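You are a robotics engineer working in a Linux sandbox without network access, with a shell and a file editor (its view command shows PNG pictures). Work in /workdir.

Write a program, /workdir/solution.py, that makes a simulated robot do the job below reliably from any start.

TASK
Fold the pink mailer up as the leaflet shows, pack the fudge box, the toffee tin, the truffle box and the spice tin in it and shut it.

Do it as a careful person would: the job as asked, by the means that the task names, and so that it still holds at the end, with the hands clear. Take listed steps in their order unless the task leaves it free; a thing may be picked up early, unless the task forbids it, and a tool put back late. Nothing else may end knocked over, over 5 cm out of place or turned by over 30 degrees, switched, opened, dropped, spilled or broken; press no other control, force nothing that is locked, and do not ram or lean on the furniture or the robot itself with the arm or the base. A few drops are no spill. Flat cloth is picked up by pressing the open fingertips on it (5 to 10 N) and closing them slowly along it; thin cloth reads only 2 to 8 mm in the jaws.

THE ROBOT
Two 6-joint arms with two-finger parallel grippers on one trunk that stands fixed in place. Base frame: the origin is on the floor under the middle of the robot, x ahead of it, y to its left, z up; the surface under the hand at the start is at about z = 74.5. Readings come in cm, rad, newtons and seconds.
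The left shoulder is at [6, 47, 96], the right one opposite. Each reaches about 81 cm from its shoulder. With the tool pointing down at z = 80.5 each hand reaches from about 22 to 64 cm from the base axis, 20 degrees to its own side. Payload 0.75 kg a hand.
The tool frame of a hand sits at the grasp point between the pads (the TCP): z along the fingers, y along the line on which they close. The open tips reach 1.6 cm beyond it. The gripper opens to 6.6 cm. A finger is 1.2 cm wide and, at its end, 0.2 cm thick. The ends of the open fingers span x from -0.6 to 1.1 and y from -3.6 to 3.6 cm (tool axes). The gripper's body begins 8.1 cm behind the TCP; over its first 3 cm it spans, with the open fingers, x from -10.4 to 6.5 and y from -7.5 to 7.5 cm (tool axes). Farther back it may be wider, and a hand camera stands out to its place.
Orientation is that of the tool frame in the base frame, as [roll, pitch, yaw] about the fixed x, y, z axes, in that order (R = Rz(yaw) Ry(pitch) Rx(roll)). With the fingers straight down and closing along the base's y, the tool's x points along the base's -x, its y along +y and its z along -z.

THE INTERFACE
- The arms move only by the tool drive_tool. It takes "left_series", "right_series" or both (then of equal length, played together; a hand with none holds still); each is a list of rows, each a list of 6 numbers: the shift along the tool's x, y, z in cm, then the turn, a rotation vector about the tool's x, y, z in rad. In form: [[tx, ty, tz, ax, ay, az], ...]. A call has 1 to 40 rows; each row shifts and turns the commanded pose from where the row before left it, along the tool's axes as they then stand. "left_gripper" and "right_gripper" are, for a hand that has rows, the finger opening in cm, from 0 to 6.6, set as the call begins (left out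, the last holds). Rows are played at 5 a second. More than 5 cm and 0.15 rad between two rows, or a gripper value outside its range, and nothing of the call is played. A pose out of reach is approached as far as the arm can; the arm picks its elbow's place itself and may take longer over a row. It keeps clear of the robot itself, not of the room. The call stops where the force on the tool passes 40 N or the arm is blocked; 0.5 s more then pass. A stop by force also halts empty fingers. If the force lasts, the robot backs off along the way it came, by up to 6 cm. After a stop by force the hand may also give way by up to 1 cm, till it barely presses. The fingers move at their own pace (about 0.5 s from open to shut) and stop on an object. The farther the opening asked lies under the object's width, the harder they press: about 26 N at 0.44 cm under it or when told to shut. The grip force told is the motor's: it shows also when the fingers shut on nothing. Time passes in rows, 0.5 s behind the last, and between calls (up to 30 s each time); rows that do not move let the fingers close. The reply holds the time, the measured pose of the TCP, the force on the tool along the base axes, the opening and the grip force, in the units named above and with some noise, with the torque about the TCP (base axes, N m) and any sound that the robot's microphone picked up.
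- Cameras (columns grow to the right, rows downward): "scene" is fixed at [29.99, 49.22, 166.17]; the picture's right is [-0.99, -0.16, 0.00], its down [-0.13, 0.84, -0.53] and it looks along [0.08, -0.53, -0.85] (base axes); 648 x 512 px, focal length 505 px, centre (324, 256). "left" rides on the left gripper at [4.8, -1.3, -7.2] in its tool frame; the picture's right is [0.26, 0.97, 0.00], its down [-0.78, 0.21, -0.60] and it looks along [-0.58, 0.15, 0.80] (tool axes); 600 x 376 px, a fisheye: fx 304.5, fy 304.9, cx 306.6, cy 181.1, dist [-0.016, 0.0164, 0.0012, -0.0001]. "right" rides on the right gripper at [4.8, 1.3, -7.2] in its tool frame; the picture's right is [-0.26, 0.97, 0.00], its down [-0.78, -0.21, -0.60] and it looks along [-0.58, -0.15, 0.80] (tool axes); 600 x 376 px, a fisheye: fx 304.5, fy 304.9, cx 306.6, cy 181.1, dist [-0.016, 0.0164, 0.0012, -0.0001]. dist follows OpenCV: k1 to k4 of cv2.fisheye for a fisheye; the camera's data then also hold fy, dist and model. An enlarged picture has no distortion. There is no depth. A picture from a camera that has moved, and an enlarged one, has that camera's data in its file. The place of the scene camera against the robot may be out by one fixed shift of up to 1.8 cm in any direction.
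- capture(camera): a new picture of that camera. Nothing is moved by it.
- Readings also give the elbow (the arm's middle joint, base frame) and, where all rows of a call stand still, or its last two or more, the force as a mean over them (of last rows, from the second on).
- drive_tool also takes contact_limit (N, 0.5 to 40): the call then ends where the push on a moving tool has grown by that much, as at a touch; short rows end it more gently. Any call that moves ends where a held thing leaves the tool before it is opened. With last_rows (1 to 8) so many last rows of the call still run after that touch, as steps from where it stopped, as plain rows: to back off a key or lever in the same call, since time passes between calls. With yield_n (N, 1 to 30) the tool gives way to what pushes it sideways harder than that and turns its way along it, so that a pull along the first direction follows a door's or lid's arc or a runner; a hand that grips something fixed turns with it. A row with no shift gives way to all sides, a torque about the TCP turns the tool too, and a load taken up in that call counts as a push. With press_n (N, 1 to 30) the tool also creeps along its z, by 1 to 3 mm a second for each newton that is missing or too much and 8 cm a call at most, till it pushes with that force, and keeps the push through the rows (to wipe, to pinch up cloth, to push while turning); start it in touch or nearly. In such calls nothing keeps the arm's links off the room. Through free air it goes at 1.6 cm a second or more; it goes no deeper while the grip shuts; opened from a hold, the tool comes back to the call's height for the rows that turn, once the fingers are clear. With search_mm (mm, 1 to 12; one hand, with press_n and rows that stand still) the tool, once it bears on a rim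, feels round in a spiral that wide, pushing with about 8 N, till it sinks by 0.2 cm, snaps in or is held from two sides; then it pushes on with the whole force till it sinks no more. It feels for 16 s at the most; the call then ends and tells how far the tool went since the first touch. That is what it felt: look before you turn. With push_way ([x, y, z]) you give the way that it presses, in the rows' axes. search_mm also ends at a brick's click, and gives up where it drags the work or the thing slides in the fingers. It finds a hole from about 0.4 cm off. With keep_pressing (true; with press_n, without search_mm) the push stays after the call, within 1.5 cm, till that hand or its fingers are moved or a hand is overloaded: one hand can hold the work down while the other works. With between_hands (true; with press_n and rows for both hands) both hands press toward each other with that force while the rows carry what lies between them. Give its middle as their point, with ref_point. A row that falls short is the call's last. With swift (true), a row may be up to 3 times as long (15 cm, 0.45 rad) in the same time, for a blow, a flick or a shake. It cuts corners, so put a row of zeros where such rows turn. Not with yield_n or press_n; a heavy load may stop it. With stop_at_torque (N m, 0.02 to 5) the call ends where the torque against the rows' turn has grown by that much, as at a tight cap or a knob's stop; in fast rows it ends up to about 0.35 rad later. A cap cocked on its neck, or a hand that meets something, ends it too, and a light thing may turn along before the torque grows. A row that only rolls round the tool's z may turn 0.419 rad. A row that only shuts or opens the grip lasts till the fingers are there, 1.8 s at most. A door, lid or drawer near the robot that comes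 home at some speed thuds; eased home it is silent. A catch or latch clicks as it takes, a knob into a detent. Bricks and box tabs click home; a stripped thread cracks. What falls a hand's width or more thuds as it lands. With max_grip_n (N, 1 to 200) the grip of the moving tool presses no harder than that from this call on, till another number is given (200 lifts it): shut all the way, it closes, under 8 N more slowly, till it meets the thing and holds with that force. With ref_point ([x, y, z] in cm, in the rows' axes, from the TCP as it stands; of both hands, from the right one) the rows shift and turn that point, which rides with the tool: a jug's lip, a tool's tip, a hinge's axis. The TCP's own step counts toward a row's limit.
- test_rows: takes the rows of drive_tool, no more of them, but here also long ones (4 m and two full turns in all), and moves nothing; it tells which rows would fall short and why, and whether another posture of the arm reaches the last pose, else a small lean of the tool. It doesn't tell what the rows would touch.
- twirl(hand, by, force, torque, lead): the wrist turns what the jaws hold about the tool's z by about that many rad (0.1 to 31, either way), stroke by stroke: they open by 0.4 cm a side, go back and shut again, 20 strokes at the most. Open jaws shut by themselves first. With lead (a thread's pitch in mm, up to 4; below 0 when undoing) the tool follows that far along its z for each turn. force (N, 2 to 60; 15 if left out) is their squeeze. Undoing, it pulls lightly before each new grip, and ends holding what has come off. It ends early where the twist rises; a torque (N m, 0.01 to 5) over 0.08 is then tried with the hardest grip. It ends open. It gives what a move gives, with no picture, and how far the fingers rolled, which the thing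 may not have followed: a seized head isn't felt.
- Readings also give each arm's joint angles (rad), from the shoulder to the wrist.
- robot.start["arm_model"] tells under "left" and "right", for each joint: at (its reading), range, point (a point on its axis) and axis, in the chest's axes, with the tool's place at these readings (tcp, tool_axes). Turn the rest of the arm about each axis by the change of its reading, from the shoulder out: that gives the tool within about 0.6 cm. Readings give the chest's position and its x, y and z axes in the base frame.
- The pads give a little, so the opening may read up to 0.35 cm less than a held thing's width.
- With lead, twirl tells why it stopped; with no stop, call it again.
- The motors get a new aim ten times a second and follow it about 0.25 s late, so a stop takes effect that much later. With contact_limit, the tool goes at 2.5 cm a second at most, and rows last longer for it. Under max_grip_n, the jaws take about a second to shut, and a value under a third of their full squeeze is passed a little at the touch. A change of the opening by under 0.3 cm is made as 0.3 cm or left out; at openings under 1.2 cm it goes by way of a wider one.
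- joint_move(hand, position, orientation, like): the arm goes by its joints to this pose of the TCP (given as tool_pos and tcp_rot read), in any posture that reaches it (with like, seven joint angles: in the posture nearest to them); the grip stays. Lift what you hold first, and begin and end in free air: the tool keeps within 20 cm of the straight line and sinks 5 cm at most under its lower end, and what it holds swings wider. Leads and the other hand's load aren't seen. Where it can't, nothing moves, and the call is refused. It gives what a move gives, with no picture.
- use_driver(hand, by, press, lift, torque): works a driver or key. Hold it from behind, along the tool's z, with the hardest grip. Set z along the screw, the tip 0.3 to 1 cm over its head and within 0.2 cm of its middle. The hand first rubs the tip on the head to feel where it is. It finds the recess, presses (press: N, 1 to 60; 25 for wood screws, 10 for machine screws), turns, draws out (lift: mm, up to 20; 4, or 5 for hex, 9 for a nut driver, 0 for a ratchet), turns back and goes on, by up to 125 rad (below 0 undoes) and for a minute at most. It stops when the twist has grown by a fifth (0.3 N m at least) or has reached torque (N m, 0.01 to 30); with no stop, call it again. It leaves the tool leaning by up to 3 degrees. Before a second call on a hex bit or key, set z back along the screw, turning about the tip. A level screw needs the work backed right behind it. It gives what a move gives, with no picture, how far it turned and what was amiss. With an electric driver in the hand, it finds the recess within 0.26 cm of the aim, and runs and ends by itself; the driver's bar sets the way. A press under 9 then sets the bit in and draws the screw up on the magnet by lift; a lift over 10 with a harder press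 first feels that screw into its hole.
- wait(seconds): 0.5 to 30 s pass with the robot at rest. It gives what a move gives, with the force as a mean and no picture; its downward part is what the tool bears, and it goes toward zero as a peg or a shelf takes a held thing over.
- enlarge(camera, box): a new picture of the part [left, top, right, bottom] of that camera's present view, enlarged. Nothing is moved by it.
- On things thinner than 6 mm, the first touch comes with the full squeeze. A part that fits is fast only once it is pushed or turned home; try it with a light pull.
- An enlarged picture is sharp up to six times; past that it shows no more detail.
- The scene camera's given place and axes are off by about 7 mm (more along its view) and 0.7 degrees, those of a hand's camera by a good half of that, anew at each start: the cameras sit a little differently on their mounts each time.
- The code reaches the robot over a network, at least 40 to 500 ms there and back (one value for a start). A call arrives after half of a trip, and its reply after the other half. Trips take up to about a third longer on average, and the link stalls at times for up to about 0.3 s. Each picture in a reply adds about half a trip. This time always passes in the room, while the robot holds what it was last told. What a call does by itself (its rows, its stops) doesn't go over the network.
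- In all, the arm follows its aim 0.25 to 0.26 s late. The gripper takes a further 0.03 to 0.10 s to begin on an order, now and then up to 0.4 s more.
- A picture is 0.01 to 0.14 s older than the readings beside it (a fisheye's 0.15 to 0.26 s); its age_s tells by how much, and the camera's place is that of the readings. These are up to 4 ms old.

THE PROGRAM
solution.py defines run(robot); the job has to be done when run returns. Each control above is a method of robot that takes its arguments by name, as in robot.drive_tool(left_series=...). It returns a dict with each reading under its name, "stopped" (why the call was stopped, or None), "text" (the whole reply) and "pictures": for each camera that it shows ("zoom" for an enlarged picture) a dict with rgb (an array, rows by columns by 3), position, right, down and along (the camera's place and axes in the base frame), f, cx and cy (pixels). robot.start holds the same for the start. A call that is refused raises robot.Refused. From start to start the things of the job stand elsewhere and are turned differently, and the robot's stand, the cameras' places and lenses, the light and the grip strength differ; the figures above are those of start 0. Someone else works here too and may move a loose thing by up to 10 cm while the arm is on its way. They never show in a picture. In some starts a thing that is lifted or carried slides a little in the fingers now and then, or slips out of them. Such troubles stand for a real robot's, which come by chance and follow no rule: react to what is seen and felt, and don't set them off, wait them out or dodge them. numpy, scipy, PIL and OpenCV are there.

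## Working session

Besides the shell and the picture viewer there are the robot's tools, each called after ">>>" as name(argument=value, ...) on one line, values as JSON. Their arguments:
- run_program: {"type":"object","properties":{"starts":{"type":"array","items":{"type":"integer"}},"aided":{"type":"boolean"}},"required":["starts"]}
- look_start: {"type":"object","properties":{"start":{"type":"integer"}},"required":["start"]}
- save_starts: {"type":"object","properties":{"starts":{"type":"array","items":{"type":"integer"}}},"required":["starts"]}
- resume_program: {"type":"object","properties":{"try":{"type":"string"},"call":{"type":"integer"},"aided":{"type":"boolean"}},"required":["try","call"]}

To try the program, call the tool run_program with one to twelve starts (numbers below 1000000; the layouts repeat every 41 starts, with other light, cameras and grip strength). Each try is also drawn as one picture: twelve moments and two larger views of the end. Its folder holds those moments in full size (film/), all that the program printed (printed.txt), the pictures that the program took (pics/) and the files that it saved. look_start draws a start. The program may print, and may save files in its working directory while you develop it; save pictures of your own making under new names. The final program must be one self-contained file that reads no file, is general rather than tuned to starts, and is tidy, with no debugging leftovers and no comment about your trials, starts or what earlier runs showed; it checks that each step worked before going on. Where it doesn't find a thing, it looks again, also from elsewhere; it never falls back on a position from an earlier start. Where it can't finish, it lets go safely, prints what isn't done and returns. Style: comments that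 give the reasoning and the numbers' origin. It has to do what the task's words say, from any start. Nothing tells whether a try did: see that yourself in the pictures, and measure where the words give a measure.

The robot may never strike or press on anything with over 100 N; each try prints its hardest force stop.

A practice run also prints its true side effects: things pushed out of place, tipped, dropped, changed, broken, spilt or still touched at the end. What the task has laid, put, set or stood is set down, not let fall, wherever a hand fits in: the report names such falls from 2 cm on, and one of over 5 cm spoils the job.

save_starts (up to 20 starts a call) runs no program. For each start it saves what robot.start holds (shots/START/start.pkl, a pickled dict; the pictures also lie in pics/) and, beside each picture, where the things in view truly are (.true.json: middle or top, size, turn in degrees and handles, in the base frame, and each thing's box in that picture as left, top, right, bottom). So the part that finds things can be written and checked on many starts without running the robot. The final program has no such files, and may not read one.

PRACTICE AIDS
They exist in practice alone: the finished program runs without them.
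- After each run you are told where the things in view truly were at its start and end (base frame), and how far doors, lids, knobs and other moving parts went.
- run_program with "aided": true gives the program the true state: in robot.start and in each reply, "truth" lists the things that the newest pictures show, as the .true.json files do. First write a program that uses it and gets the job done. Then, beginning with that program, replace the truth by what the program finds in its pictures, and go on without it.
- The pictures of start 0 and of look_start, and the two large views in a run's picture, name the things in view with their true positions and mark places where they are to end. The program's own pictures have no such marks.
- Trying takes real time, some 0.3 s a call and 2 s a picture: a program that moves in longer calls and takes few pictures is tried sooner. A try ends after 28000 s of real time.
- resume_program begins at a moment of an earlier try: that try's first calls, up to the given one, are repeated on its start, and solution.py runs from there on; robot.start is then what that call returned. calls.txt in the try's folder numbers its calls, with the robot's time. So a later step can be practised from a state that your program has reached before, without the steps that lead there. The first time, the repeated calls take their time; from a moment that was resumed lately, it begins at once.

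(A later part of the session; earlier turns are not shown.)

```bash
cd /workdir; cat src/7_close.py; cp final.py solution.py
```

```text
# -------------------------------------------------------------------------- packing, shutting

PACKING_PLACE = 36.5, 0, (2, 4, 10)     # x, yaw and leeway: both hands reach the lid and keep off the slab


class Job(Folder):
    """Packs the tray and shuts its lid."""

    is_pressed = False

    @staticmethod
    def item_grasp(item, yaw):
        """The hand leans as it will in the mailer, its fingertips 8 mm above the item's bottom."""
        axes = rot(Z, yaw) @ from_front(item.leans[0])
        return item.top - (item.size[2] - 0.8) * Z - axes @ tip(), axes

    def pick_plan(self, arm, item, mailer):
        """The cost and the yaw of the grasp that leaves most room beside this mailer."""
        plans = []
        for yaw in np.arange(0, 360, 15) if item.is_round else item.yaw + np.array([0, 180]):
            position, axes = self.item_grasp(item, yaw)
            q = joints_for(arm.side, position + [0 * Z, -7 * axes[:, 2], 7 * Z], np.array([axes] * 3))
            centres, radii = arm.balls(q, OPEN)
            room = np.array([(mailer.gap(centres) - radii).min() - 1.5, (self.fixed_gap(arm, q, centres) - radii).min(), 12 * joint_margin(q).min()])
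            plans.append((crowding(room).sum() + 20 * (room[2] < 0) + 0.05 * np.abs(q[0] - arm.q).sum(), yaw))
        return min(plans)

    @staticmethod
    def put_stroke(item):
        """A box goes in tilted, as the finger beside the wall needs room, and settles when the hand opens."""
        along, tilt = item.leans
        berth = np.array([*item.berth, 1.1 + np.sin(np.radians(tilt)) * item.size[1] / 2])
        return Stroke([berth + (-1.5, 0, 7.5), berth + 2.5 * Z, berth], from_front(along, -item.side * tilt))

    def better_place(self, arm, item):
        """Where to slide the mailer if the hand would knock its lid at the item, or could not reach into it; else None."""
        def cost(place):
            there = Mailer(*place, self.mailer.angles)
            return (self.pick_plan(arm, item, there)[0] + self.rate(arm, [self.put_stroke(item)], [{}] * 3, 99, 0, there)[0][0]
                    + crowding(self.room.gap(there.rim()).min()))

        now = cost(self.mailer.vector()[:3])
        if now > 1.8 and self.attempt < 4:
            place = min(np.array(list(itertools.product((34, 37), range(-6, 7, 3), (-20, 0, 20)))), key=cost)
            return place if cost(place) < now - 0.7 else None

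    def pick(self, arm, item):
        yaw = self.pick_plan(arm, item, self.mailer)[1]
        position, axes = self.item_grasp(item, yaw)
        self.travel({arm: (position - 7 * axes[:, 2], axes)}, {arm: OPEN})
        # A last picture shows that it is still there, and from so near the arm's errors hardly count.
        match, top, turn = Overview([self.view(arm)], item.top, 1.7).find(item)
        if match > 0.8 * GOOD_MATCH:
            item.top, yaw = top, yaw + (0 if item.is_round else (turn - yaw + 90) % 180 - 90)
        elif self.attempt % 2 == 0:         # seen there afresh, it is only lost in glare
            raise Setback(f'the {item.name} is not where it was')
        position, axes = self.item_grasp(item, yaw)
        self.play({arm: arm.line([(position - 3 * axes[:, 2], axes), (position, axes)], 1.5)})
        if arm.pose()[0][2] > position[2] + 0.7:
            raise Setback(f'a finger has landed on the {item.name}')
        self.set_grip([arm], 0, hold=5, max_grip_n=8)       # a carton takes no more
        self.check_load(arm, item)
        arm.load_radius = item.size[0] / 2 + 0.5
        self.play({arm: arm.line([(position + 7 * Z, axes)], 2)})

    @staticmethod
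    def check_load(arm, item):
        if abs(arm.opening - item.size[1]) > 0.6:
            raise Setback(f'the {item.name} is not in the hand')

    def put(self, arm, item):
        stroke = self.put_stroke(item)
        self.approach({arm: stroke}, park=True)
        self.check_load(arm, item)
        self.follow({arm: stroke}, 1)
        self.check_load(arm, item)
        arm.load_radius = 0.0
        self.set_grip([arm], item.size[1] + 0.6)
        position, axes = arm.pose()
        self.play({arm: arm.line([(position - back * axes[:, 2] + back / 2 * Z, axes) for back in (2, 6)], 1.5)}, max_grip_n=200)
        item.packed = True

    def pack_item(self, item):
        self.find_item(item)
        if (np.abs((item.top - self.mailer.origin) @ self.mailer.axes)[:2] < (4, 7)).all():
            item.packed = True      # it has slid out of the fingers into the mailer
            return
        arm, self.room.in_hand = self.arms[int(item.top[1] < 0)], item
        try:
            place = self.better_place(arm, item)
            if place is not None:
                return self.turn(*place)
            self.pick(arm, item)
            self.put(arm, item)
        except Setback:
            if arm.load_radius:
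                item.top[:2] = arm.pose()[0][:2]
                self.put_aside(arm, item)
            raise
        finally:
            self.room.in_hand = None

    def put_aside(self, arm, item):
        """Sets a thing that is still in the hand back down on its board."""
        if abs(arm.opening - item.size[1]) < 0.6:
            middle, axes = self.room.boards[item.side < 0]
            item.top = np.r_[(middle + (-4.5 if item.is_round else 4.5) * axes[:, 0])[:2], BOARD_TOP + item.size[2]]
            position, axes = max((self.item_grasp(item, yaw) for yaw in range(0, 360, 45)),
                                 key=lambda pose: joint_margin(joints_for(arm.side, *pose)))
            self.withdraw([arm], up=4)
            self.travel({arm: (position + 6 * Z, axes)})
            self.play({arm: arm.line([(position, axes)], 1.2)})

    def pack(self):
        self.turn_to(*PACKING_PLACE)
        for item in self.room.items:
            self.until(lambda: item.packed, lambda: self.pack_item(item), f'the {item.name} is not packed', 8)

    def end_pinch(self, panel, point, shapes, swivel, tilt=0, opening=4.0):
        """The stroke that pinches a wing or the flap from the lid's far end, takes it through the shapes and
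        leaves it; the fingers are swivelled in the card's plane and, in the end, tilted out of it."""
        fingers, index, poses = rot(Z, swivel) @ -X, NAMES.index(panel), []
        for shape, back in zip([{}] * 3 + shapes + shapes[-1:] * 2, [6] + [0] * (len(shapes) + 3) + [6]):
            turns, shifts = panel_frames({**self.mailer.angles, **shape})
            axes = rot(np.cross(fingers, Z), tilt * min(shape.get(panel, 0) / 90, 1) ** 2) @ tool_axes(fingers, -np.sign(point[1]) * Z)
            poses.append((turns[index] @ (np.array([*point, CARD / 2]) - back * fingers) + shifts[index], turns[index] @ axes))
        return Stroke(*zip(*poses), grips=[opening] * 2 + [0] * (len(shapes) + 1) + [3] * 2)

    def bend_pinched(self, strokes):
        self.approach(strokes)
        self.follow({arm: stroke[:3] for arm, stroke in strokes.items()}, 1.2, hold=2)
        if min(arm.opening for arm in strokes) < 0.08:
            raise Setback('the card is not between the fingers')
        self.follow({arm: stroke[2:] for arm, stroke in strokes.items()})

    def fold_wings(self):
        """Both hands pinch the wings of the upright lid and, for want of room, overbend them by turns."""
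        now = np.array([self.angle('wing', 1), self.angle('wing', -1), self.angle('lid')])
        course = np.r_[np.linspace(now, (60, 60, 0), 5)[1:], np.linspace((60, 60, 0), (125, 55, 0), 5)[1:],
                       np.linspace((125, 55, 0), (55, 125, 0), 5)[1:], np.linspace((55, 125, 0), (66, 66, 0), 5)[1:]]
        shapes = [dict(zip(('left wing', 'right wing', 'lid'), row)) for row in course]
        self.hopes = {'left wing': 59, 'right wing': 59, 'lid': 0}
        self.bend_pinched({arm: self.end_pinch(on_side(arm.side, 'wing'), (19.4, 10.3 * arm.side), shapes, 12 * arm.side, 8)
                           for arm in self.arms})

    def fold_flap(self, course, rest):
        """The right hand takes the flap through the course of lid and flap angles, while the left one keeps
        the light tray from sliding or tipping. The lid leans back to keep the hand above the tray."""
        course = np.array([(self.angle('lid'), self.angle('flap')), *course], float)
        shapes = [dict(zip(('lid', 'flap'), row)) for a, b in zip(course, course[1:]) for row in np.linspace(a, b, 4)[1:]]
        holds = [Stroke([(-HALF_DEPTH, 3.3, 3.5)], lean(1, tilt, 90, roll)) for tilt in (30, 38, 46) for roll in (90, -90)]
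        strokes = [self.end_pinch('flap', (FLAP_ROOT + 2.6, v), shapes, swivel) for v in (-4, -2, -0.01) for swivel in range(-30, 31, 10)]
        plan = self.plan(self.right, strokes, [{}] * 3 + shapes + shapes[-1:] * 2, holds, bare=9)
        self.hopes = {'lid': -5, 'flap': rest}
        self.grasp(self.left, self.pinch(plan.holder.points[0], plan.holder.axes[0], 3.5))
        self.bend_pinched({self.right: plan.stroke})
        self.let_go([self.left], 3.5)

    def corner_block(self, side, table, first_slope):
        """The stroke of a half-open hand that sits astride a corner of the lid, one finger on the wing."""
        grip, depth, wing, rows = 3.4, 2.1, on_side(side, 'wing'), []
        for lid, fold, out, up, squeeze, push in table:
            normal, along = rot(Y, -lid) @ X, rot(Y, -lid) @ Z
            across = unit(depth * normal - side * np.sqrt(grip ** 2 - depth ** 2) * Y)
            slope = np.interp(lid, (-10, 80), (first_slope, 78))
            axes = tool_axes(rot(across, -side * slope) @ -along, -side * across)
            point = self.point(wing, {'lid': lid, wing: fold}, (19.5, 10.35 * side, 0)) + out * side * Y + up * normal
            rows.append((point, axes, tip(side, grip), grip, -squeeze * side * Y - push * normal))
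        return Stroke(*zip(*rows), cost=0.01 * abs(first_slope - 25))

    def lead_wings_in(self):
        """The hands squeeze the wings in and carry the lid down. It goes well beyond the angle at which the
        wings are inside, so as not to spring back out, and is eased up again."""
        lid, wing = self.angle('lid'), min(self.angle('wing', 1), self.angle('wing', -1))
        # Lid, wing, distance out and up from there, push inward and downward.
        table = [(lid, wing, 2, 3, 0, 0), (lid, wing, 1, 0.8, 0, 0), (lid, (wing + 90) / 2, 0, 0.3, 1, 0), (lid, 90, 0, 0, 5, 0)]
        table += [(swing, 90, 0, 0, 5, 1.5) for swing in np.linspace(lid + 2, max(lid + 4, 58), 8)]
        table += [(62, 90, 0, 0, 0, 2), (64, 90, 1.6, 0, 0, 2), (72, 90, 1.6, 0, 0, 3), (81, 90, 1.6, 0, 0, 4),
                  (70, 90, 1.6, 0, 0, 1), (58, 90, 1.6, 0, 0, 0), (46, 90, 1.6, 0, 0, 0), (46, 90, 2.5, 3, 0, 0)]
        self.hopes = {'lid': 48, 'left wing': 88, 'right wing': 88}
        shapes = [{'lid': row[0], 'left wing': row[1], 'right wing': row[1]} for row in table]
        strokes = {arm: self.plan(arm, [self.corner_block(arm.side, table, slope) for slope in (4, 11, 18, 25)], shapes, bare=9).stroke
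                   for arm in self.arms}
        self.approach(strokes)
        self.follow(strokes, 0.6)

    def tuck_flap(self):
        """The right hand's front finger folds the flap under, and its rear one takes the lid down till the
        flap is inside, while the left hand's fingers behind the back wall keep the tray in place."""
        lid, flap = max(self.angle('lid'), 50), self.angle('flap')
        # Lid, flap, distance from the flap's crease, lean, opening and push.
        table = [(lid, flap - 35, 4.2, 12, OPEN, 0), (lid, flap - 5, 4.2, 15, OPEN, 0), (lid, 85, 4.1, 20, OPEN, 1), (lid + 1, 100, 4, 22, OPEN, 3),
                 (lid + 2, 110, 3.8, 25, OPEN, 4), (lid + 2, 110, 3.8, 25, 4.6, 4), (66, 110, 3.6, 24, 4.6, 4),
                 (75, 104, 2, 12, 4.6, 2), (86, 88, 0.2, 0, 4.6, 0)]
        lids, flaps, along, tilts, grips, pushes = np.array(table, float).T
        shapes = [{'lid': a, 'flap': b} for a, b in zip(lids, flaps)]
        points = [self.point('flap', shape, (FLAP_ROOT + d, -2.5, -0.1)) for shape, d in zip(shapes, along)]
        inward = pushes[:, None] * np.array([rot(Y, -swing) @ -X for swing in lids + flaps])
        strokes = [Stroke(points, [lean(-1, tilt, 0, roll) for tilt in tilts], [tip(finger, grip) for grip in grips], grips, inward)
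                   for roll, finger in ((0, -1), (180, 1))]
        stops = [Stroke([(6.8, 1.5, 3.5)], lean(1, tilt, bearing, roll), cost=0.01 * (abs(tilt - 55) + abs(bearing - 112)))
                 for tilt in (48, 55, 62) for bearing in (104, 112, 120) for roll in (0, 180)]
        _, _, stroke, stop = self.plan(self.right, strokes, shapes, stops, bare=9)
        point, axes = stop.points[0], stop.axes[0]
        arrival = Stroke([point + 2 * X - 3 * axes[:, 2], point + 2 * X, point], axes)
        self.hopes = {'lid': 82, 'flap': 96}
        self.approach({self.left: arrival, self.right: stroke})
        self.follow({self.left: arrival}, 0.8)
        self.follow({self.right: stroke, self.left: Stroke([point] * len(table), axes, loads=-np.outer(inward[:, 0].clip(0), X))}, 1)
        self.withdraw([self.right], up=5)
        self.follow({self.left: arrival[::-1]})

    def press_lid(self):
        stroke = Stroke([(-3.5, -2, 12), (-3.9, -2, 8), (-3.9, -2, 6.4), (-3.9, -2, 6.1), (-3.9, -2, 6.1)], lean(-1, 15, 60),
                        loads=np.outer((0, 1, 2, 6, 14), -Z))
        self.hopes = {'lid': 91, 'flap': 89, 'left wing': 90, 'right wing': 90}
        self.approach({self.right: stroke}, park=True)
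        self.follow({self.right: stroke}, 0.6, hold=3)
        self.withdraw([self.right], up=5)

    def work_on_lid(self):
        lid, flap, wing = self.angle('lid'), self.angle('flap'), min(self.angle('wing', 1), self.angle('wing', -1))
        self.is_pressed = lid > 60 and flap > 80
        if self.is_pressed:
            self.press_lid()
        elif lid > 42 and flap > 45:
            self.tuck_flap()
        elif wing < 40 and flap > 25:       # it is in the way of the fingers on the wings
            self.fold_flap([(-10, 30), (-10, -20), (-5, 0)], 0)
        elif wing < 40:
            self.fold_wings()
        elif flap < 50:
            self.fold_flap([(-25, 60), (-48, 132), (-25, 85), (6, 62)], 61)
        else:
            self.lead_wings_in()

    def shut(self):
        self.turn_to(*PACKING_PLACE)
        self.until(lambda: self.is_pressed and self.angle('lid') > 86, self.work_on_lid, 'the lid does not stay shut', 14)

    STAGES = ('calibrate', 'survey', 'raise_back_wall', 'settle', 'raise_front_wall', 'fold_ears', 'raise_sides',
              'lock_sides', 'pack', 'shut')


def run(robot):
    job = Job(robot)
    for i, stage in enumerate(Job.STAGES):
        try:
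            getattr(job, stage)()
        except (GiveUp, Setback, robot.Refused) as reason:
            job.recover()
            print(f'Stopped: {reason}. Not done:', ', '.join(Job.STAGES[i:]).replace('_', ' '))
            return
```

```bash
cd /workdir; cat src/4_motion.py
```

```text
# ------------------------------------------------------------------------------------ moving

# Friction and weight leave each joint off its aim (rad): by the first row after a move upward
# in its angle, by the second after a move downward. Measured in free air and refined on the way.
JOINT_LAG = np.array([[-3.5, -8, -13, -4.5, -2, -4], [3.5, 30, 4, 4.5, 8, 4]]) * 1e-3


class Arm:
    """An arm's readings, its calibration and its last orders, the joints kept as the motors count them."""

    def __init__(self, name, side, start):
        self.name, self.side, self.errors, self.lag = name, side, np.zeros(12), JOINT_LAG.copy()
        self.grip, self.load_radius, self.adrift = OPEN, 0.0, False
        self.read(start)
        self.commanded = self.wanted = self.measured
        camera, (position, axes) = start['pictures'][name], pose_of(side, self.measured)
        self.lens = {'size': camera['rgb'].shape[:2], **{key: camera[key] for key in ('f', 'fy', 'cx', 'cy', 'dist')}}
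        self.mount = axes.T @ (camera['position'] - position), axes.T @ np.c_[camera['right'], camera['down'], camera['along']]

    def read(self, reply):
        axes = Rotation.from_euler('xyz', reply[self.name + '_tcp_rot']).as_matrix()
        self.measured = joints_for(self.side, np.array(reply[self.name + '_tool_pos']), axes)
        self.flipped = reply[self.name + '_joint angles'][5] < 0
        self.opening, self.force = reply[self.name + '_opening'], np.linalg.norm(reply[self.name + '_wrist_force'])

    @property
    def q(self):
        return self.measured + self.errors[:6]

    @property
    def goal(self):
        return self.wanted + self.errors[:6]

    def pose(self):
        return pose_of(self.side, self.q)

    def balls(self, q, opening):
        centres, radii = arm_balls(self.side, q, opening)
        if self.load_radius:
            return np.concatenate([centres, pose_of(self.side, q)[0][:, None]], 1), np.r_[radii, self.load_radius]
        return centres, radii

    def line(self, poses, step):
        """Joint angles for straight moves from the present goal through these poses."""
        poses = [pose_of(self.side, self.goal), *poses]
        parts = [between(a, b, pieces(a, b, step, 0.11)) for a, b in zip(poses, poses[1:])]
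        return joints_for(self.side, *(np.concatenate(part) for part in zip(*parts)))

    def orders(self, path, count, raw):
        """Wanted and commanded joints for count rows: the command runs ahead by the expected lag."""
        wanted = np.r_[path, np.repeat(path[-1:], count - len(path), 0)] - self.errors[:6]
        steps = np.diff(np.r_[[self.wanted], wanted], axis=0)
        if joint_margin(path).min() < -0.1 or np.abs(steps).max() > 2:
            raise Setback(f'out of the {self.name} arm\'s reach')
        leads = [self.commanded - self.wanted]
        for step in steps:
            leads.append(np.clip(leads[-1] + 12 * step, -self.lag[1], -self.lag[0]))
        return wanted, wanted if raw else wanted + leads[1:]

    def learn_lag(self, path):
        """After a move through free air: the lag of each joint in the direction in which it last went."""
        run = np.zeros(6)
        for step in np.diff(path, axis=0):
            run = np.where(run * step >= 0, run + step, step)
        surprise = np.clip(self.measured - self.commanded - self.lag, -0.01, 0.01)
        self.lag = np.clip(self.lag + 0.5 * surprise * [run > 0.02, run < -0.02], JOINT_LAG - 0.02, JOINT_LAG + 0.02)
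        self.lag[1] = self.lag.max(0)
        self.wanted = self.measured


class Stroke:
    """Way points of a hand in the mailer's frame: the point that the tool point tips goes to, the
    tool's axes, the opening on the way there and the force with which it is to push."""

    def __init__(self, points, axes, tips=tip(), grips=0.0, loads=0.0, cost=0.0):
        self.points, self.cost, count = np.array(points, float), cost, len(points)
        self.axes, self.grips = np.broadcast_to(axes, (count, 3, 3)), np.broadcast_to(grips, count)
        self.tips, self.loads = np.broadcast_to(tips, (count, 3)), np.broadcast_to(loads, (count, 3))

    def __getitem__(self, part):
        return Stroke(self.points[part], self.axes[part], self.tips[part], self.grips[part], self.loads[part], self.cost)

    def pose(self, mailer, i):
        return mailer.tool_pose(self.points[i], self.axes[i], self.tips[i])


Plan = namedtuple('Plan', 'cost arm stroke holder')
HOLDER_LEANS = [(0, 90)] + list(itertools.product((13, 25, 33, 40), range(10, 200, 30)))


def pressers(side, spots):
    """The ways in which the other hand can hold the card down for the hand of this side; the spots (u, v)
    are given for the left hand, the best first."""
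    return [Stroke([(u, side * v, CARD)], lean(-side, tilt, bearing, roll), cost=0.06 * rank + 0.002 * tilt)
            for rank, (u, v) in enumerate(spots) for tilt, bearing in HOLDER_LEANS for roll in (0, -45, 45, -90, 90)]


def crowding(gap):
    """Cost of passing something with this gap."""
    return np.exp(-np.maximum(gap, -20) / 1.2)


def joint_line(side, corners):
    """Rows along straight lines in joint space, each as long as one row of the drive may be."""
    rows = []
    for start, end in zip(corners, corners[1:]):
        share = np.linspace(0, 1, 41)
        position, axes = pose_of(side, start + share[:, None] * (end - start))
        turns = np.linalg.norm(rotvec(np.swapaxes(axes[:-1], 1, 2) @ axes[1:]), axis=1)
        lengths = np.maximum(np.linalg.norm(np.diff(position, axis=0), axis=1) / 4.2, turns / 0.135)
        spent = np.r_[0, np.cumsum(np.maximum(lengths, np.abs(end - start).max() / 8))]
        rows.append(start + np.interp(np.linspace(0, spent[-1], int(spent[-1]) + 2)[1:], spent, share)[:, None] * (end - start))
    return np.concatenate(rows)


class Hands:
    """Moves both arms about the mailer and the things round it."""

    def __init__(self, robot):
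        self.robot, self.random = robot, np.random.default_rng(0)
        self.left, self.right = self.arms = [Arm(name, side, robot.start) for name, side in (('left', 1), ('right', -1))]
        self.mailer, self.room, self.clicks = Mailer(30, 0, 0), Room(), 0
        self.likely = None                        # between a move and the look at it, what the mailer may have become
        self.attempt, self.caution = 0, 0.0       # of the present move; room added at the slab after falling short

    def other(self, arm):
        return self.right if arm is self.left else self.left

    def play(self, paths, grips=None, hold=1, raw=False, resumes=3, **options):
        """Drives the arms along their rows of joint angles and waits for hold rows more."""
        count = max(len(path) for path in paths.values()) + hold
        orders = {arm: arm.orders(np.asarray(path), count, raw) for arm, path in paths.items()}
        poses = {arm: list(zip(*pose_of(arm.side, np.r_[[arm.commanded], orders[arm][1]]))) for arm in paths}
        rows, sources = {arm: [] for arm in paths}, []
        for i in range(count):
            split = max(pieces(*poses[arm][i:i + 2], 4.9, 0.148) for arm in paths)
            sources += [i] * split
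            for arm in paths:
                chain_of_poses = [poses[arm][i], *zip(*between(*poses[arm][i:i + 2], split))]
                rows[arm] += [np.r_[a[1].T @ (b[0] - a[0]), rotvec(a[1].T @ b[1])].tolist()
                              for a, b in zip(chain_of_poses, chain_of_poses[1:])]
        for arm, grip in (grips or {}).items():
            arm.grip = options[arm.name + '_gripper'] = float(np.clip(grip, 0, OPEN))
        for first in range(0, len(sources), 40):
            reply = self.robot.drive_tool(**{arm.name + '_series': rows[arm][first:first + 40] for arm in paths}, **options)
            for arm in self.arms:
                arm.read(reply)
            self.clicks += reply['text'].count('click')
            if reply['stopped'] or 'out of reach' in reply['text']:
                for arm in self.arms:       # a stop takes the push off both arms
                    arm.commanded = arm.wanted = arm.measured
                    arm.adrift |= not reply['stopped']
                if not reply['stopped']:
                    self.caution += 0.8
                    raise Setback('an arm fell short')
                row = re.search(r'row (\d+)', reply['stopped'])
                # Springy card that slides off a finger is reported like a lost load.
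                if 'left the tool' not in reply['stopped'] or any(arm.load_radius for arm in paths) or not resumes:
                    raise Setback(reply['stopped'])
                done = sources[min(first + int(row.group(1)) - 1, len(sources) - 1) if row else first]
                rest = {arm: path[min(done, len(path) - 1):] for arm, path in paths.items()}
                return self.play(rest, None, hold, raw, resumes - 1, **options)
        for arm, (wanted, commanded) in orders.items():
            arm.wanted, arm.commanded = arm.measured if raw else wanted[-1], commanded[-1]

    def set_grip(self, arms, opening, hold=2, **options):
        self.play({arm: arm.goal[None] for arm in arms}, dict.fromkeys(arms, opening), hold, **options)

    def push(self, arms, force, hold=1, **options):
        """The fingertips press with this force from where they are."""
        self.play({arm: loaded(arm.side, arm.q[None], force, tip()) for arm in arms}, hold=hold, **options)

    def let_go(self, arms, opening, back=7.0):
        """Takes the push off, opens the fingers and draws them back along themselves."""
        self.play({arm: arm.q[None] for arm in arms}, dict.fromkeys(arms, opening), max_grip_n=200)
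        self.withdraw(arms, back=back)

    def withdraw(self, arms, back=0.0, up=0.0):
        paths = {}
        for arm in arms:
            position, axes = arm.pose()
            path = arm.line([(position, axes), (position - back * axes[:, 2] + up * Z, axes)], 1.7)
            paths[arm] = path[:1 + int(np.cumprod(joint_margin(path[1:]) > -0.08).sum())]
        self.play(paths, hold=0)

    def anchor(self, arm):
        """Rows are steps from the robot's own aim, which shifts where it could not follow: sets it anew,
        with the wrist bent the usual way. The left arm counts its joints as the mirror image of the right."""
        position, axes = pose_of(arm.side, arm.commanded)
        like = np.insert(arm.commanded * (-arm.side, 1, 1, -arm.side, 1, -arm.side), 2, 0)
        try:
            arm.read(self.robot.joint_move(hand=arm.name, position=position.tolist(), like=like.tolist(),
                                           orientation=Rotation.from_matrix(axes).as_euler('xyz').tolist()))
        except self.robot.Refused:
            return
        arm.wanted, arm.adrift = arm.measured, False

    # Travel through free air.

    def fixed_gap(self, arm, q, centres, sink=0.0):
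        """Distance of the balls' centres from the room and from the slab, which the robot shuns by
        another centimetre, going by its own readings."""
        (position, axes), (read_position, read_axes) = pose_of(arm.side, q), pose_of(arm.side, q - arm.errors[:6])
        as_read = read_position[:, None] + (centres - position[:, None]) @ axes @ np.swapaxes(read_axes, 1, 2)
        slab = np.hypot(np.maximum(as_read[..., 0] - SLAB_FACE - 1.2, 0), np.maximum(as_read[..., 2] - SLAB_TOP - 0.1 - sink, 0))
        return np.minimum(slab - self.caution, self.room.gap(centres))

    def gaps(self, arm, q, opening, other_q):
        """Room left round the arm at each row, with the other arm at other_q."""
        centres, radii = arm.balls(q, opening)
        card = [mailer.gap(centres) for mailer in (self.mailer, self.likely) if mailer]
        gap = np.min([*card, centres[..., 2] - TABLE, self.fixed_gap(arm, q, centres)], axis=0)
        others, other_radii = self.other(arm).balls(other_q[None], OPEN)
        return np.minimum((gap - radii).min(1), ball_gap(centres, radii, others[0], other_radii) - 1)

    def route(self, arm, goal, opening, other_q):
        """Rows to the goal that keep 2.5 cm of room, or near their ends as much as there is; or None."""
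        ends = np.array([arm.q, goal])
        end_gaps, (positions, axes) = self.gaps(arm, ends, opening, other_q) - 0.3, pose_of(arm.side, ends)

        def is_clear(rows):
            rows = np.r_[rows, (rows + np.r_[ends[:1], rows[:-1]]) / 2]
            away = np.linalg.norm(pose_of(arm.side, rows)[0][:, None] - positions, axis=2)
            return (self.gaps(arm, rows, opening, other_q) >= np.minimum(2.5, (end_gaps + 0.15 * away).min(1))).all()

        detours = [joint_line(arm.side, ends)]
        if is_clear(detours[0]):
            return detours[0]
        for i in range(240):        # by way of points drawn back from the ends, ever farther afield
            back, up = self.random.uniform(0, (8, 8 + i / 12), (2, 2)).T[..., None]
            aside = self.random.normal(size=(2, 3)) * (i / 50, i / 50, 0)
            stops = joints_for(arm.side, positions - back * axes[..., 2] + up * Z + aside, axes)
            stops = (stops[:1], stops[1:], stops)[i % 3]
            if joint_margin(stops).min() > 0:
                detours.append(joint_line(arm.side, [ends[0], *stops, goal]))
        return next((rows for rows in sorted(detours[1:], key=len) if is_clear(rows)), None)

    def stay_apart(self, paths):
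        count = max(len(path) for path in paths.values())
        left, right = (arm.balls(paths[arm][np.minimum(np.arange(count), len(paths[arm]) - 1)], OPEN) for arm in self.arms)
        gaps = [ball_gap(left[0][i:i + 1], left[1], right[0][i], right[1])[0] for i in range(count)]
        return min(gaps) > min(4, gaps[0] - 0.3, gaps[-1] - 0.3)

    def travel(self, poses, grips=None, may_park=True):
        """Takes the hands to these poses, together where their ways do not meet."""
        goals, grips = {arm: joints_for(arm.side, *pose) for arm, pose in poses.items()}, grips or {}
        if min(joint_margin(goal) for goal in goals.values()) < -0.05:
            raise Setback('a pose is out of reach')
        for order in itertools.permutations(goals):
            places, paths = {arm: arm.q for arm in self.arms}, {}
            for arm in order:
                others, other_radii = self.other(arm).balls(places[self.other(arm)][None], 0)
                if ball_gap(*arm.balls(goals[arm][None], 0), others[0], other_radii)[0] > (-1 if arm is order[-1] else 2):
                    paths[arm] = self.route(arm, goals[arm], max(arm.grip, grips.get(arm, 0)), places[self.other(arm)])
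                if paths.get(arm) is None:
                    break
                places[arm] = goals[arm]
            else:
                for part in [paths] if len(paths) == 2 and self.stay_apart(paths) else [{arm: paths[arm]} for arm in order]:
                    starts = {arm: arm.q for arm in part}
                    self.play(part, {arm: grips[arm] for arm in part if arm in grips})
                    for arm in part:
                        arm.learn_lag(np.r_[[starts[arm]], part[arm]])
                return
        if len(goals) < 2 or not may_park:
            raise Setback('no free way')
        self.travel({arm: self.parking(arm) for arm in goals}, may_park=False)
        self.travel(poses, grips, may_park=False)

    @staticmethod
    def parking(arm):
        return np.array([32, 31 * arm.side, 100.0]), DOWN

    # Strokes on the card.

    def rate(self, arm, strokes, shapes, bare, sink, mailer=None):
        """Cost of each stroke by the room that it leaves, with the balls that it sweeps.

        shapes gives the creases' angles at each way point; the hand may touch the card within bare of
        its tool point; it may come sink nearer to the slab's top, as a pressing hand stands higher than told.
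        """
        mailer = mailer or self.mailer
        points, axes, tips = (np.array([getattr(stroke, part) for stroke in strokes]) for part in ('points', 'axes', 'tips'))
        q = joints_for(arm.side, *mailer.tool_pose(points, axes, tips))
        margin = np.where(np.abs(np.diff(q, axis=1)).max((1, 2), initial=0) < 1.5, joint_margin(q).min(1), -1)
        card, fixed, swept = [], [], []
        for i, grip in enumerate(strokes[0].grips):
            centres, radii = arm_balls(arm.side, q[:, i], grip)
            own = np.r_[hand_balls(arm.side, grip)[:, :3], np.full((6, 3), 99)]
            touching = 9.0 * (np.linalg.norm(own - tips[:, i, None], axis=2) < bare)
            for shape in shapes if len(points[0]) == 1 else shapes[i:i + 1]:
                card.append(mailer.folded(shape).gap(centres) + touching - radii)
            table = centres[..., 2] - TABLE + 9.0 * (np.abs(own[:, 2]) < 6)
            fixed.append(np.minimum(table, self.fixed_gap(arm, q[:, i], centres, sink)) - radii)
            swept.append(centres)
        room = np.c_[np.min(card, (0, 2)) + 0.8, np.min(fixed, (0, 2)) + 0.3, 12 * margin]
        cost = crowding(room).sum(1) + 20 * (margin < 0) + [stroke.cost for stroke in strokes]
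        return cost, np.concatenate(swept, 1), np.tile(radii, len(swept))

    def plan(self, arm, strokes, shapes, holders=(), bare=4.0, sink=0.0, beside=None):
        """The stroke that leaves most room, with that one of the other hand's holders (strokes of one way
        point) that suits it best; without holders, beside is that arm's posture if it is near."""
        costs, swept, radii = self.rate(arm, strokes, shapes, bare, sink)
        other = self.other(arm)
        if holders:
            holder_costs, holder_balls, holder_radii = self.rate(other, holders, shapes, 2.2, 2.0)
        else:
            beside = joints_for(other.side, *self.parking(other)) if beside is None else beside
            holders, holder_costs, (holder_balls, holder_radii) = [None], np.zeros(1), arm_balls(other.side, beside[None], 0)
        kept, plans = np.argsort(holder_costs)[:200], []
        for i in np.argsort(costs)[:8]:
            totals = costs[i] + holder_costs[kept] + crowding(ball_gap(holder_balls[kept], holder_radii, swept[i], radii) - 0.7)
            plans.append(Plan(totals.min(), arm, strokes[i], holders[kept[totals.argmin()]]))
        return min(plans, key=lambda plan: plan.cost)

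    def approach(self, strokes, park=False):
        """Travels to the strokes' first way points; with park, a hand that has none gets out of the way."""
        poses = {arm: stroke.pose(self.mailer, 0) for arm, stroke in strokes.items()}
        parked = {arm: self.parking(arm) for arm in self.arms if park}
        self.travel({**parked, **poses}, {arm: stroke.grips[0] for arm, stroke in strokes.items()})

    def follow(self, strokes, step=1.2, hold=1, **options):
        """Goes on from the strokes' first way points to their last, in one call for each opening."""
        paths, count = {arm: [] for arm in strokes}, len(next(iter(strokes.values())).points)
        for i in range(1, count):
            ends = {arm: (stroke.pose(self.mailer, i - 1), stroke.pose(self.mailer, i)) for arm, stroke in strokes.items()}
            rows = max(pieces(*pair, step, 0.11) for pair in ends.values())
            for arm, stroke in strokes.items():
                loads = np.linspace(stroke.loads[i - 1], stroke.loads[i], rows + 1)[1:] @ self.mailer.axes.T
                paths[arm] += list(loaded(arm.side, joints_for(arm.side, *between(*ends[arm], rows)), loads, stroke.tips[i]))
            if i == count - 1 or any(stroke.grips[i + 1] != stroke.grips[i] for stroke in strokes.values()):
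                self.play({arm: np.array(path) for arm, path in paths.items()},
                          {arm: stroke.grips[i] for arm, stroke in strokes.items()}, hold, **options)
                paths = {arm: [] for arm in strokes}

    @staticmethod
    def descent(spot, force):
        """The stroke that sets the shut fingertips on a spot from above and presses."""
        return Stroke(spot.points + np.outer((2.5, 0, 0, 0), Z), spot.axes, loads=np.outer((0, 0, 0.5, 1), -force * Z))

    def begin(self, plan):
        """Brings the working hand to its start and has the other press the card to the table.

        Up to 18 N hold against the few newtons that a crease takes; the reading, which has the
        joints' friction in it, has to stay clear of the force stop at 40 N.
        """
        if plan.cost > 20:
            raise Setback('no room for the move')
        if plan.holder is None:
            return self.approach({plan.arm: plan.stroke}, park=True)
        holder, descent = self.other(plan.arm), self.descent(plan.holder, 10)
        self.approach({holder: descent, plan.arm: plan.stroke})
        self.follow({holder: descent}, 0.8)
        self.push([holder], -np.clip(10 + 0.7 * (28 - holder.force), 8, 18) * Z, hold=0)
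```

```bash
cd /workdir; cat src/5_look.py; cat src/3_items.py
```

```text
# ----------------------------------------------------------------------------------- looking

def viewpoint(arm, target, distance, tilt, bearing, roll=0, aim=19):
    """Tool pose from which the camera sees the target at aim off the fingers' line: 19 degrees is just beyond their tips."""
    axes = lean(arm.side, tilt, bearing, roll)
    return target - axes @ (distance * rot(Y, -aim) @ Z + arm.mount[0]), axes


class Eyes(Hands):
    """Keeps the model of the mailer and of the things up to date."""

    def __init__(self, robot):
        super().__init__(robot)
        self.hopes = {}

    def view(self, arm):
        return View(arm, self.robot.capture(camera=arm.name)['pictures'][arm.name], self.other(arm))

    def can_go(self, arm, pose, room=3):
        q = joints_for(arm.side, *pose)
        return joint_margin(q) > 0.1 and self.gaps(arm, q[None], OPEN, joints_for(-arm.side, *self.parking(self.other(arm))))[0] > room

    def retire(self, poses):
        """Takes the open hands to poses in free air and makes sure of the robot's aim there."""
        self.travel(poses, dict.fromkeys(poses, OPEN))
        for arm in poses:
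            if arm.adrift or arm.flipped or np.abs(arm.measured - arm.commanded - JOINT_LAG.mean(0)).max() > 0.05:
                self.anchor(arm)

    def calibrate(self):
        """Finds the flat blank and, from views of it in unlike postures, how the joints' zeros and the
        cameras' mounts are off. That takes the fingertips' error from several millimetres to about one."""
        wide = np.r_[8.0, 8.0, 20.0] ** 2
        estimate = np.r_[self.mailer.vector(), np.zeros(24)]
        covariance = np.diag(np.r_[wide, np.full(len(CREASES), 0.1), ARM_ERRORS ** 2, ARM_ERRORS ** 2])
        # Target on the blank (u, v), distance, tilt, bearing, roll.
        postures = [((7, 14), 36, 0, 90, 0), ((6, 12), 22, 50, 90, 0), ((12, 11), 22, 35, 30, 0), ((8, 13), 20, 20, 60, -90),
                    ((14, 11), 24, 30, 45, 180), ((4, 13), 20, 25, 100, 90), ((12, 10), 26, 40, 70, 0)]
        good = dict.fromkeys(self.arms, 0)
        for turn, ((u, v), *posture) in enumerate(postures * 2):
            if turn >= len(postures) and min(good.values()) >= 4:
                break
            poses = {arm: viewpoint(arm, self.mailer.to_base((u, 0, 0)) + v * arm.side * Y, *posture) for arm in self.arms}
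            poses = {arm: pose for arm, pose in poses.items() if self.can_go(arm, pose)}
            try:
                self.retire({arm: poses.get(arm, self.parking(arm)) for arm in self.arms})
            except Setback:
                continue
            for arm in poses:
                view, results = self.view(arm), []
                for spread, reach in ((0, (0, 0)), (1, (12, 36))):      # where it was, else wherever it has been put
                    guess, prior = estimate.copy(), covariance.copy()
                    prior[:3, :3] += spread * np.diag(wide)
                    if spread or not good[arm]:
                        guess[:3] = locate([view], self.mailer, *reach).vector()[:3]
                    new, new_covariance, found = fit([view], guess, estimate, prior, (20, 14, 10, 7, 5, 3, 3))
                    surprise = (new - estimate) @ np.linalg.solve(prior, new - estimate)
                    results.append((found - 0.01 * surprise - 0.15 * spread, new, new_covariance))
                    view.place(arm.errors)
                merit, new, new_covariance = max(results, key=lambda result: result[0])
                if merit > 0.35:
                    estimate, covariance, good[arm] = new, new_covariance, good[arm] + 1
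                    self.mailer = Mailer(*estimate[:3])
                    for each in self.arms:
                        each.errors = estimate[errors_of(each.side)]
            if self.room.leaflet is None and any(good.values()):
                self.room.note_leaflet(self.mailer)
        if min(good.values()) < 3:
            raise GiveUp('the flat mailer was not found')

    def outlooks(self, arm, mailer, holder):
        """Poses from which the arm can look at the mailer, with the information that each would give."""
        moved = np.isin(EDGE_PANEL, [NAMES.index(name) for name in self.hopes] or EDGE_PANEL)
        target = (mailer.rim()[moved].mean(0) + mailer.to_base((2, 0, 3))) / 2
        poses = [viewpoint(arm, target, *posture) for posture in
                 itertools.product((27, 35), (15, 35, 52, 66), (15, 45, 75, 105, 135), (0, -90, 90, 180))]
        q = joints_for(arm.side, *(np.array(part) for part in zip(*poses)))
        beside = holder.q if holder else joints_for(-arm.side, *self.parking(self.other(arm)))
        near = np.abs(q - arm.q).max(1)
        usable = np.flatnonzero((joint_margin(q) > 0.1) & (self.gaps(arm, q, OPEN, beside) > 3))
        return [(poses[i], q[i], Camera(arm, q[i] - arm.errors[:6], [holder] * bool(holder)).information(mailer), 0.1 * near[i])
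                for i in usable]

    def vantage(self, holder, known):
        """The poses of the free hands that leave least doubt, given the inverse covariance known so far."""
        options, chosen = {arm: self.outlooks(arm, self.likely, holder) for arm in self.arms if arm is not holder}, {}
        enough = np.r_[0.1, 0.1, 0.5, np.full(len(CREASES), 1.5)]
        for arm in [*options, *options]:        # each in turn, then once more in view of the other's choice
            fellow = chosen.get(self.other(arm))
            if options[arm]:
                q, information, costs = (np.array(part) for part in list(zip(*options[arm]))[1:])
                left = np.linalg.inv(known + information + (fellow[2] if fellow else 0)).diagonal(0, 1, 2)
                costs = costs + np.log1p(left / enough ** 2).sum(1)
                if fellow:
                    costs += 99 * (self.gaps(arm, q, OPEN, fellow[1]) < 3)
                chosen[arm] = options[arm][costs.argmin()]
        return {arm: chosen[arm][0] if arm in chosen else self.parking(arm) for arm in options}

    def look(self, holder=None):
        """Fits the mailer to new pictures, from further places as long as they leave it in doubt."""
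        views, errors = [], np.r_[self.left.errors, self.right.errors]
        known, self.likely = np.diag(doubts(self.mailer, self.hopes) ** -2), self.mailer.folded(self.hopes)
        for turn in range(5):
            poses = self.vantage(holder, known)
            try:
                self.retire(poses)
            except Setback:
                pass
            new = [self.view(arm) for arm in poses]
            known = known + sum(view.information(self.likely) for view in new)
            views = views[-2:] + new
            sighting = self.interpret(views, errors)
            if sighting.found > 0.3:
                self.likely = sighting.mailer.trued()
            if sighting.found > 0.4 and (sighting.doubts.max() < 4 or turn):
                self.mailer, self.likely, self.hopes = self.likely, None, {}
                return
        raise GiveUp('the mailer cannot be made out')

    def interpret(self, views, errors):
        return interpret(views, self.mailer, self.hopes, errors)

    def spot(self, item, views, middle, reach):
        """Notes where the item lies, on a board or beside it, if the views show it near this middle."""
        taken = [other.top for other in self.room.items if other is not item and other.top is not None and not other.packed]
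        match, top, yaw = max((Overview(views, np.r_[middle[:2], ground + item.size[2]], reach).find(item, taken)
                               for ground in (BOARD_TOP, TABLE)), key=lambda result: result[0])
        if match < GOOD_MATCH + item.is_pale * PALE_DOUBT / len(views):
            return False
        item.top, item.yaw = np.r_[top[:2], self.room.ground(top) + item.size[2]], yaw
        return True

    def scan(self, items):
        """Searches the table for these items from ever more places, each on its own side first."""
        views, items = [], sorted(items, key=lambda item: item.is_pale)
        places = ((36, 33, 0, 90), (42, 36, 15, 20), (50, 38, 25, 60), (32, 26, 20, 20), (36, 16, 10, 60), (50, 18, 20, 45), (42, 50, 10, 20))
        for turn, (x, y, tilt, bearing) in enumerate(places):
            poses = {arm: viewpoint(arm, np.array([x, y * arm.side, TABLE]), 38, tilt, bearing, aim=24) for arm in self.arms}
            poses = {arm: pose for arm, pose in poses.items() if self.can_go(arm, pose)}
            try:
                self.retire(poses)
            except Setback:
                continue
            views += [self.view(arm) for arm in poses]
            for middle_y in (36, 0, -36)[:(turn > 0) + 2 * (turn > 3)]:
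                items = [item for item in items if not self.spot(item, views[-8:], (42, middle_y * item.side), 24)]
            if not items:
                return
        raise GiveUp(f'the {items[0].name} was not found')

    def survey(self):
        self.scan(self.room.items)
        self.room.note_boards()

    def find_item(self, item):
        """Looks for the item round where it last was, from several sides because of glare, and then everywhere."""
        arm, views = self.arms[int(item.top[1] < 0)], []
        for posture in ((8, 20), (35, 90), (35, 10), (20, 60, -90), (50, 60)):
            pose = viewpoint(arm, item.top, 30, *posture, aim=24)
            if self.can_go(arm, pose):
                self.retire({arm: pose, self.other(arm): self.parking(self.other(arm))})
                views.append(self.view(arm))
                if len(views) > 1 and self.spot(item, views, item.top, 13):
                    return
        self.scan([item])

# ---------------------------------------------------------------------- the things to be packed

BOARD_TOP, BOARD_HALF = TABLE + 0.8, np.array([10.0, 6.0])
GOOD_MATCH = 0.42       # the things themselves reach 0.55 and more, corners of boards and leaflet 0.3
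PALE_DOUBT = 0.3        # a pale box is much like the end of a board, the more so in few views


class Item:
    """A box or tin: its size, its tint (log red/green and green/blue less the table's), the side on which it
    is laid out, its place (u, v) in the mailer and the leans about v and u that get a hand there."""

    def __init__(self, name, size, tint, side, berth, leans):
        self.name, self.size, self.tint, self.side, self.berth, self.leans = name, size, tint, side, berth, leans
        self.is_round, self.is_pale = size[0] == size[1], max(tint) < 0
        self.top, self.yaw, self.packed = None, 0.0, False

    def outline(self, yaw):
        """Points round the top, eight in each quarter, and the outward direction at each."""
        ways = np.radians(yaw + (np.arange(32) * 11.25 if self.is_round else np.repeat((0, 90, 180, 270), 8)))
        out = np.c_[np.cos(ways), np.sin(ways)]
        across, along = (np.repeat(np.tile(sizes, 2), 8)[:, None] / 2 for sizes in (self.size[:2], self.size[1::-1]))
        shifts = np.tile(np.linspace(-0.85, 0.85, 8), 4)[:, None] * (not self.is_round)
        return across * out + along * shifts * out[:, ::-1] * (-1, 1), out


def items_to_pack():
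    """In the order of packing: a box at each end and the tins in a row between them."""
    return [Item('fudge box', (6.2, 4.0, 2.0), (-0.21, -0.25), 1, (0, 5.2), (22, 17)),
            Item('toffee tin', (4.6, 4.6, 2.0), (-0.04, 0.16), 1, (2.8, 0), (33, 0)),
            Item('truffle box', (6.6, 3.6, 2.1), (0.14, -0.5), -1, (0, -5.3), (22, 17)),
            Item('spice tin', (4.6, 4.6, 2.0), (0.26, -0.02), -1, (-2.1, 0), (10, 0))]


class Overview:
    """The views laid onto one level square, in which only what lies at its height comes out sharp."""

    CELL, WAYS = 0.2, np.radians(np.arange(0, 180, 15))

    def __init__(self, views, middle, reach):
        steps = np.arange(-reach - 4, reach + 4, self.CELL)
        self.middle, self.reach, self.first = middle, reach, middle[:2] + steps[0]
        grid = middle + np.stack(np.meshgrid(steps, steps, [0], indexing='ij'), -1)[:, :, 0]
        cos, sin = (way(self.WAYS).astype(np.float32)[:, None, None, None] for way in (np.cos, np.sin))
        self.edges, self.tints, total = 0, [], 0.3
        for view in views:
            pixels = view.project(grid).astype(np.float32)
            logs, free = (cv2.remap(image, pixels, None, cv2.INTER_LINEAR) for image in (view.logs, np.float32(view.free)))
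            free = cv2.erode(free, np.ones((5, 5))) * np.where(logs.min(2) > np.log(275), 0.2, 1)      # glare shows nothing
            colours = np.dstack([-np.diff(logs, axis=2), 0.6 * logs.mean(2)])
            along_x, along_y = (cv2.Sobel(colours, -1, 1 - i, i) for i in (1, 0))
            steep = np.linalg.norm(cos * along_x + sin * along_y, axis=3)
            strength = (steep - np.roll(steep, len(steep) // 2, 0)).clip(0) / 0.25
            self.edges, total = self.edges + free * strength / np.sqrt(1 + strength ** 2), total + free
            self.tints.append(np.where(free[..., None] > 0.5, colours[..., :2] - view.wood, 0))
        self.edges /= total

    def find(self, item, taken=()):
        """How well the best free place fits the item's outline and tint, from 0 to 1, with its top and its yaw there."""
        way, tints = unit(item.tint), np.array(self.tints)
        tinted = (np.clip(2 * tints @ way / np.linalg.norm(item.tint) - 0.4, 0, 1) * np.exp(-(tints @ (way[1], -way[0])) ** 2 / 0.04)).max(0)

        def fits(places, yaw, edges, order):
            points, out = item.outline(yaw)
            rim, within = (np.moveaxis(places[:, None] + points - inset * out - self.first, -1, 0) / self.CELL for inset in (0, 0.3))
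            ways = np.broadcast_to(np.round(np.arctan2(out[:, 1], out[:, 0]) / self.WAYS[1]) % len(self.WAYS), rim[0].shape)
            quarters = map_coordinates(edges, [ways, *rim], order=order).reshape(-1, 4, 8).mean(2)
            return (quarters + 0.05).prod(1) ** 0.25 * (0.3 + 0.7 * map_coordinates(tinted, within, order=0).mean(1))

        steps = np.arange(-self.reach, self.reach, 0.4)
        places = self.middle[:2] + np.array(list(itertools.product(steps, steps)))
        for top in taken:
            places = places[np.linalg.norm(places - top[:2], axis=1) > 4]
        yaws = [0] if item.is_round else range(0, 180, 9)
        widened = np.array([cv2.dilate(layer, np.ones((3, 3))) for layer in self.edges])
        rough = np.array([fits(places, yaw, widened, 0) for yaw in yaws])
        turn, place = np.unravel_index(rough.argmax(), rough.shape)
        best = search(lambda pose: fits(pose[None, :2], pose[2], self.edges, 1)[0], (*places[place], yaws[turn]), (0.2, 0.2, 4 * (not item.is_round)))
        return fits(best[None, :2], best[2], self.edges, 1)[0], np.r_[best[:2], self.middle[2]], best[2]


class Room:
    """What stands on the table besides the mailer."""

    def __init__(self):
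        self.items, self.boards, self.leaflet, self.in_hand = items_to_pack(), [], None, None

    def note_leaflet(self, blank):
        """It stands a few centimetres behind the flat blank and leans back."""
        flap = blank.rim()[EDGE_PANEL == NAMES.index('flap')]
        self.leaflet = np.array([flap[:, 0].max() + 4, flap[:, 1].mean(), TABLE])

    def note_boards(self):
        """Each board lies lengthwise under its two things."""
        for side in (1, -1):
            a, b = (item.top for item in self.items if item.side == side)
            self.boards.append(((a + b) / 2, rot(Z, np.degrees(np.arctan2(*(a - b)[1::-1])))))

    def beside_boards(self, points):
        return np.min([np.linalg.norm(np.maximum(np.abs((points - middle) @ axes[:, :2]) - BOARD_HALF, 0), axis=-1)
                       for middle, axes in self.boards] + [np.full(points.shape[:-1], 99.0)], axis=0)

    def ground(self, point):
        return TABLE if self.boards and self.beside_boards(point) > 0 else BOARD_TOP

    def gap(self, points):
        gap = np.hypot(self.beside_boards(points), np.maximum(points[..., 2] - BOARD_TOP, 0))
        for item in self.items:
            if item.top is not None and not item.packed and item is not self.in_hand:
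                beside = np.maximum(np.linalg.norm((points - item.top)[..., :2], axis=-1) - item.size[0] / 2 - 0.3, 0)
                gap = np.minimum(gap, np.hypot(beside, np.maximum(points[..., 2] - item.top[2], 0)))
        if self.leaflet is not None:
            before = (points - self.leaflet) @ rot(Y, 30) @ -X
            gap = np.minimum(gap, np.maximum(before, np.abs(points[..., 1] - self.leaflet[1]) - 24))
        return gap
```

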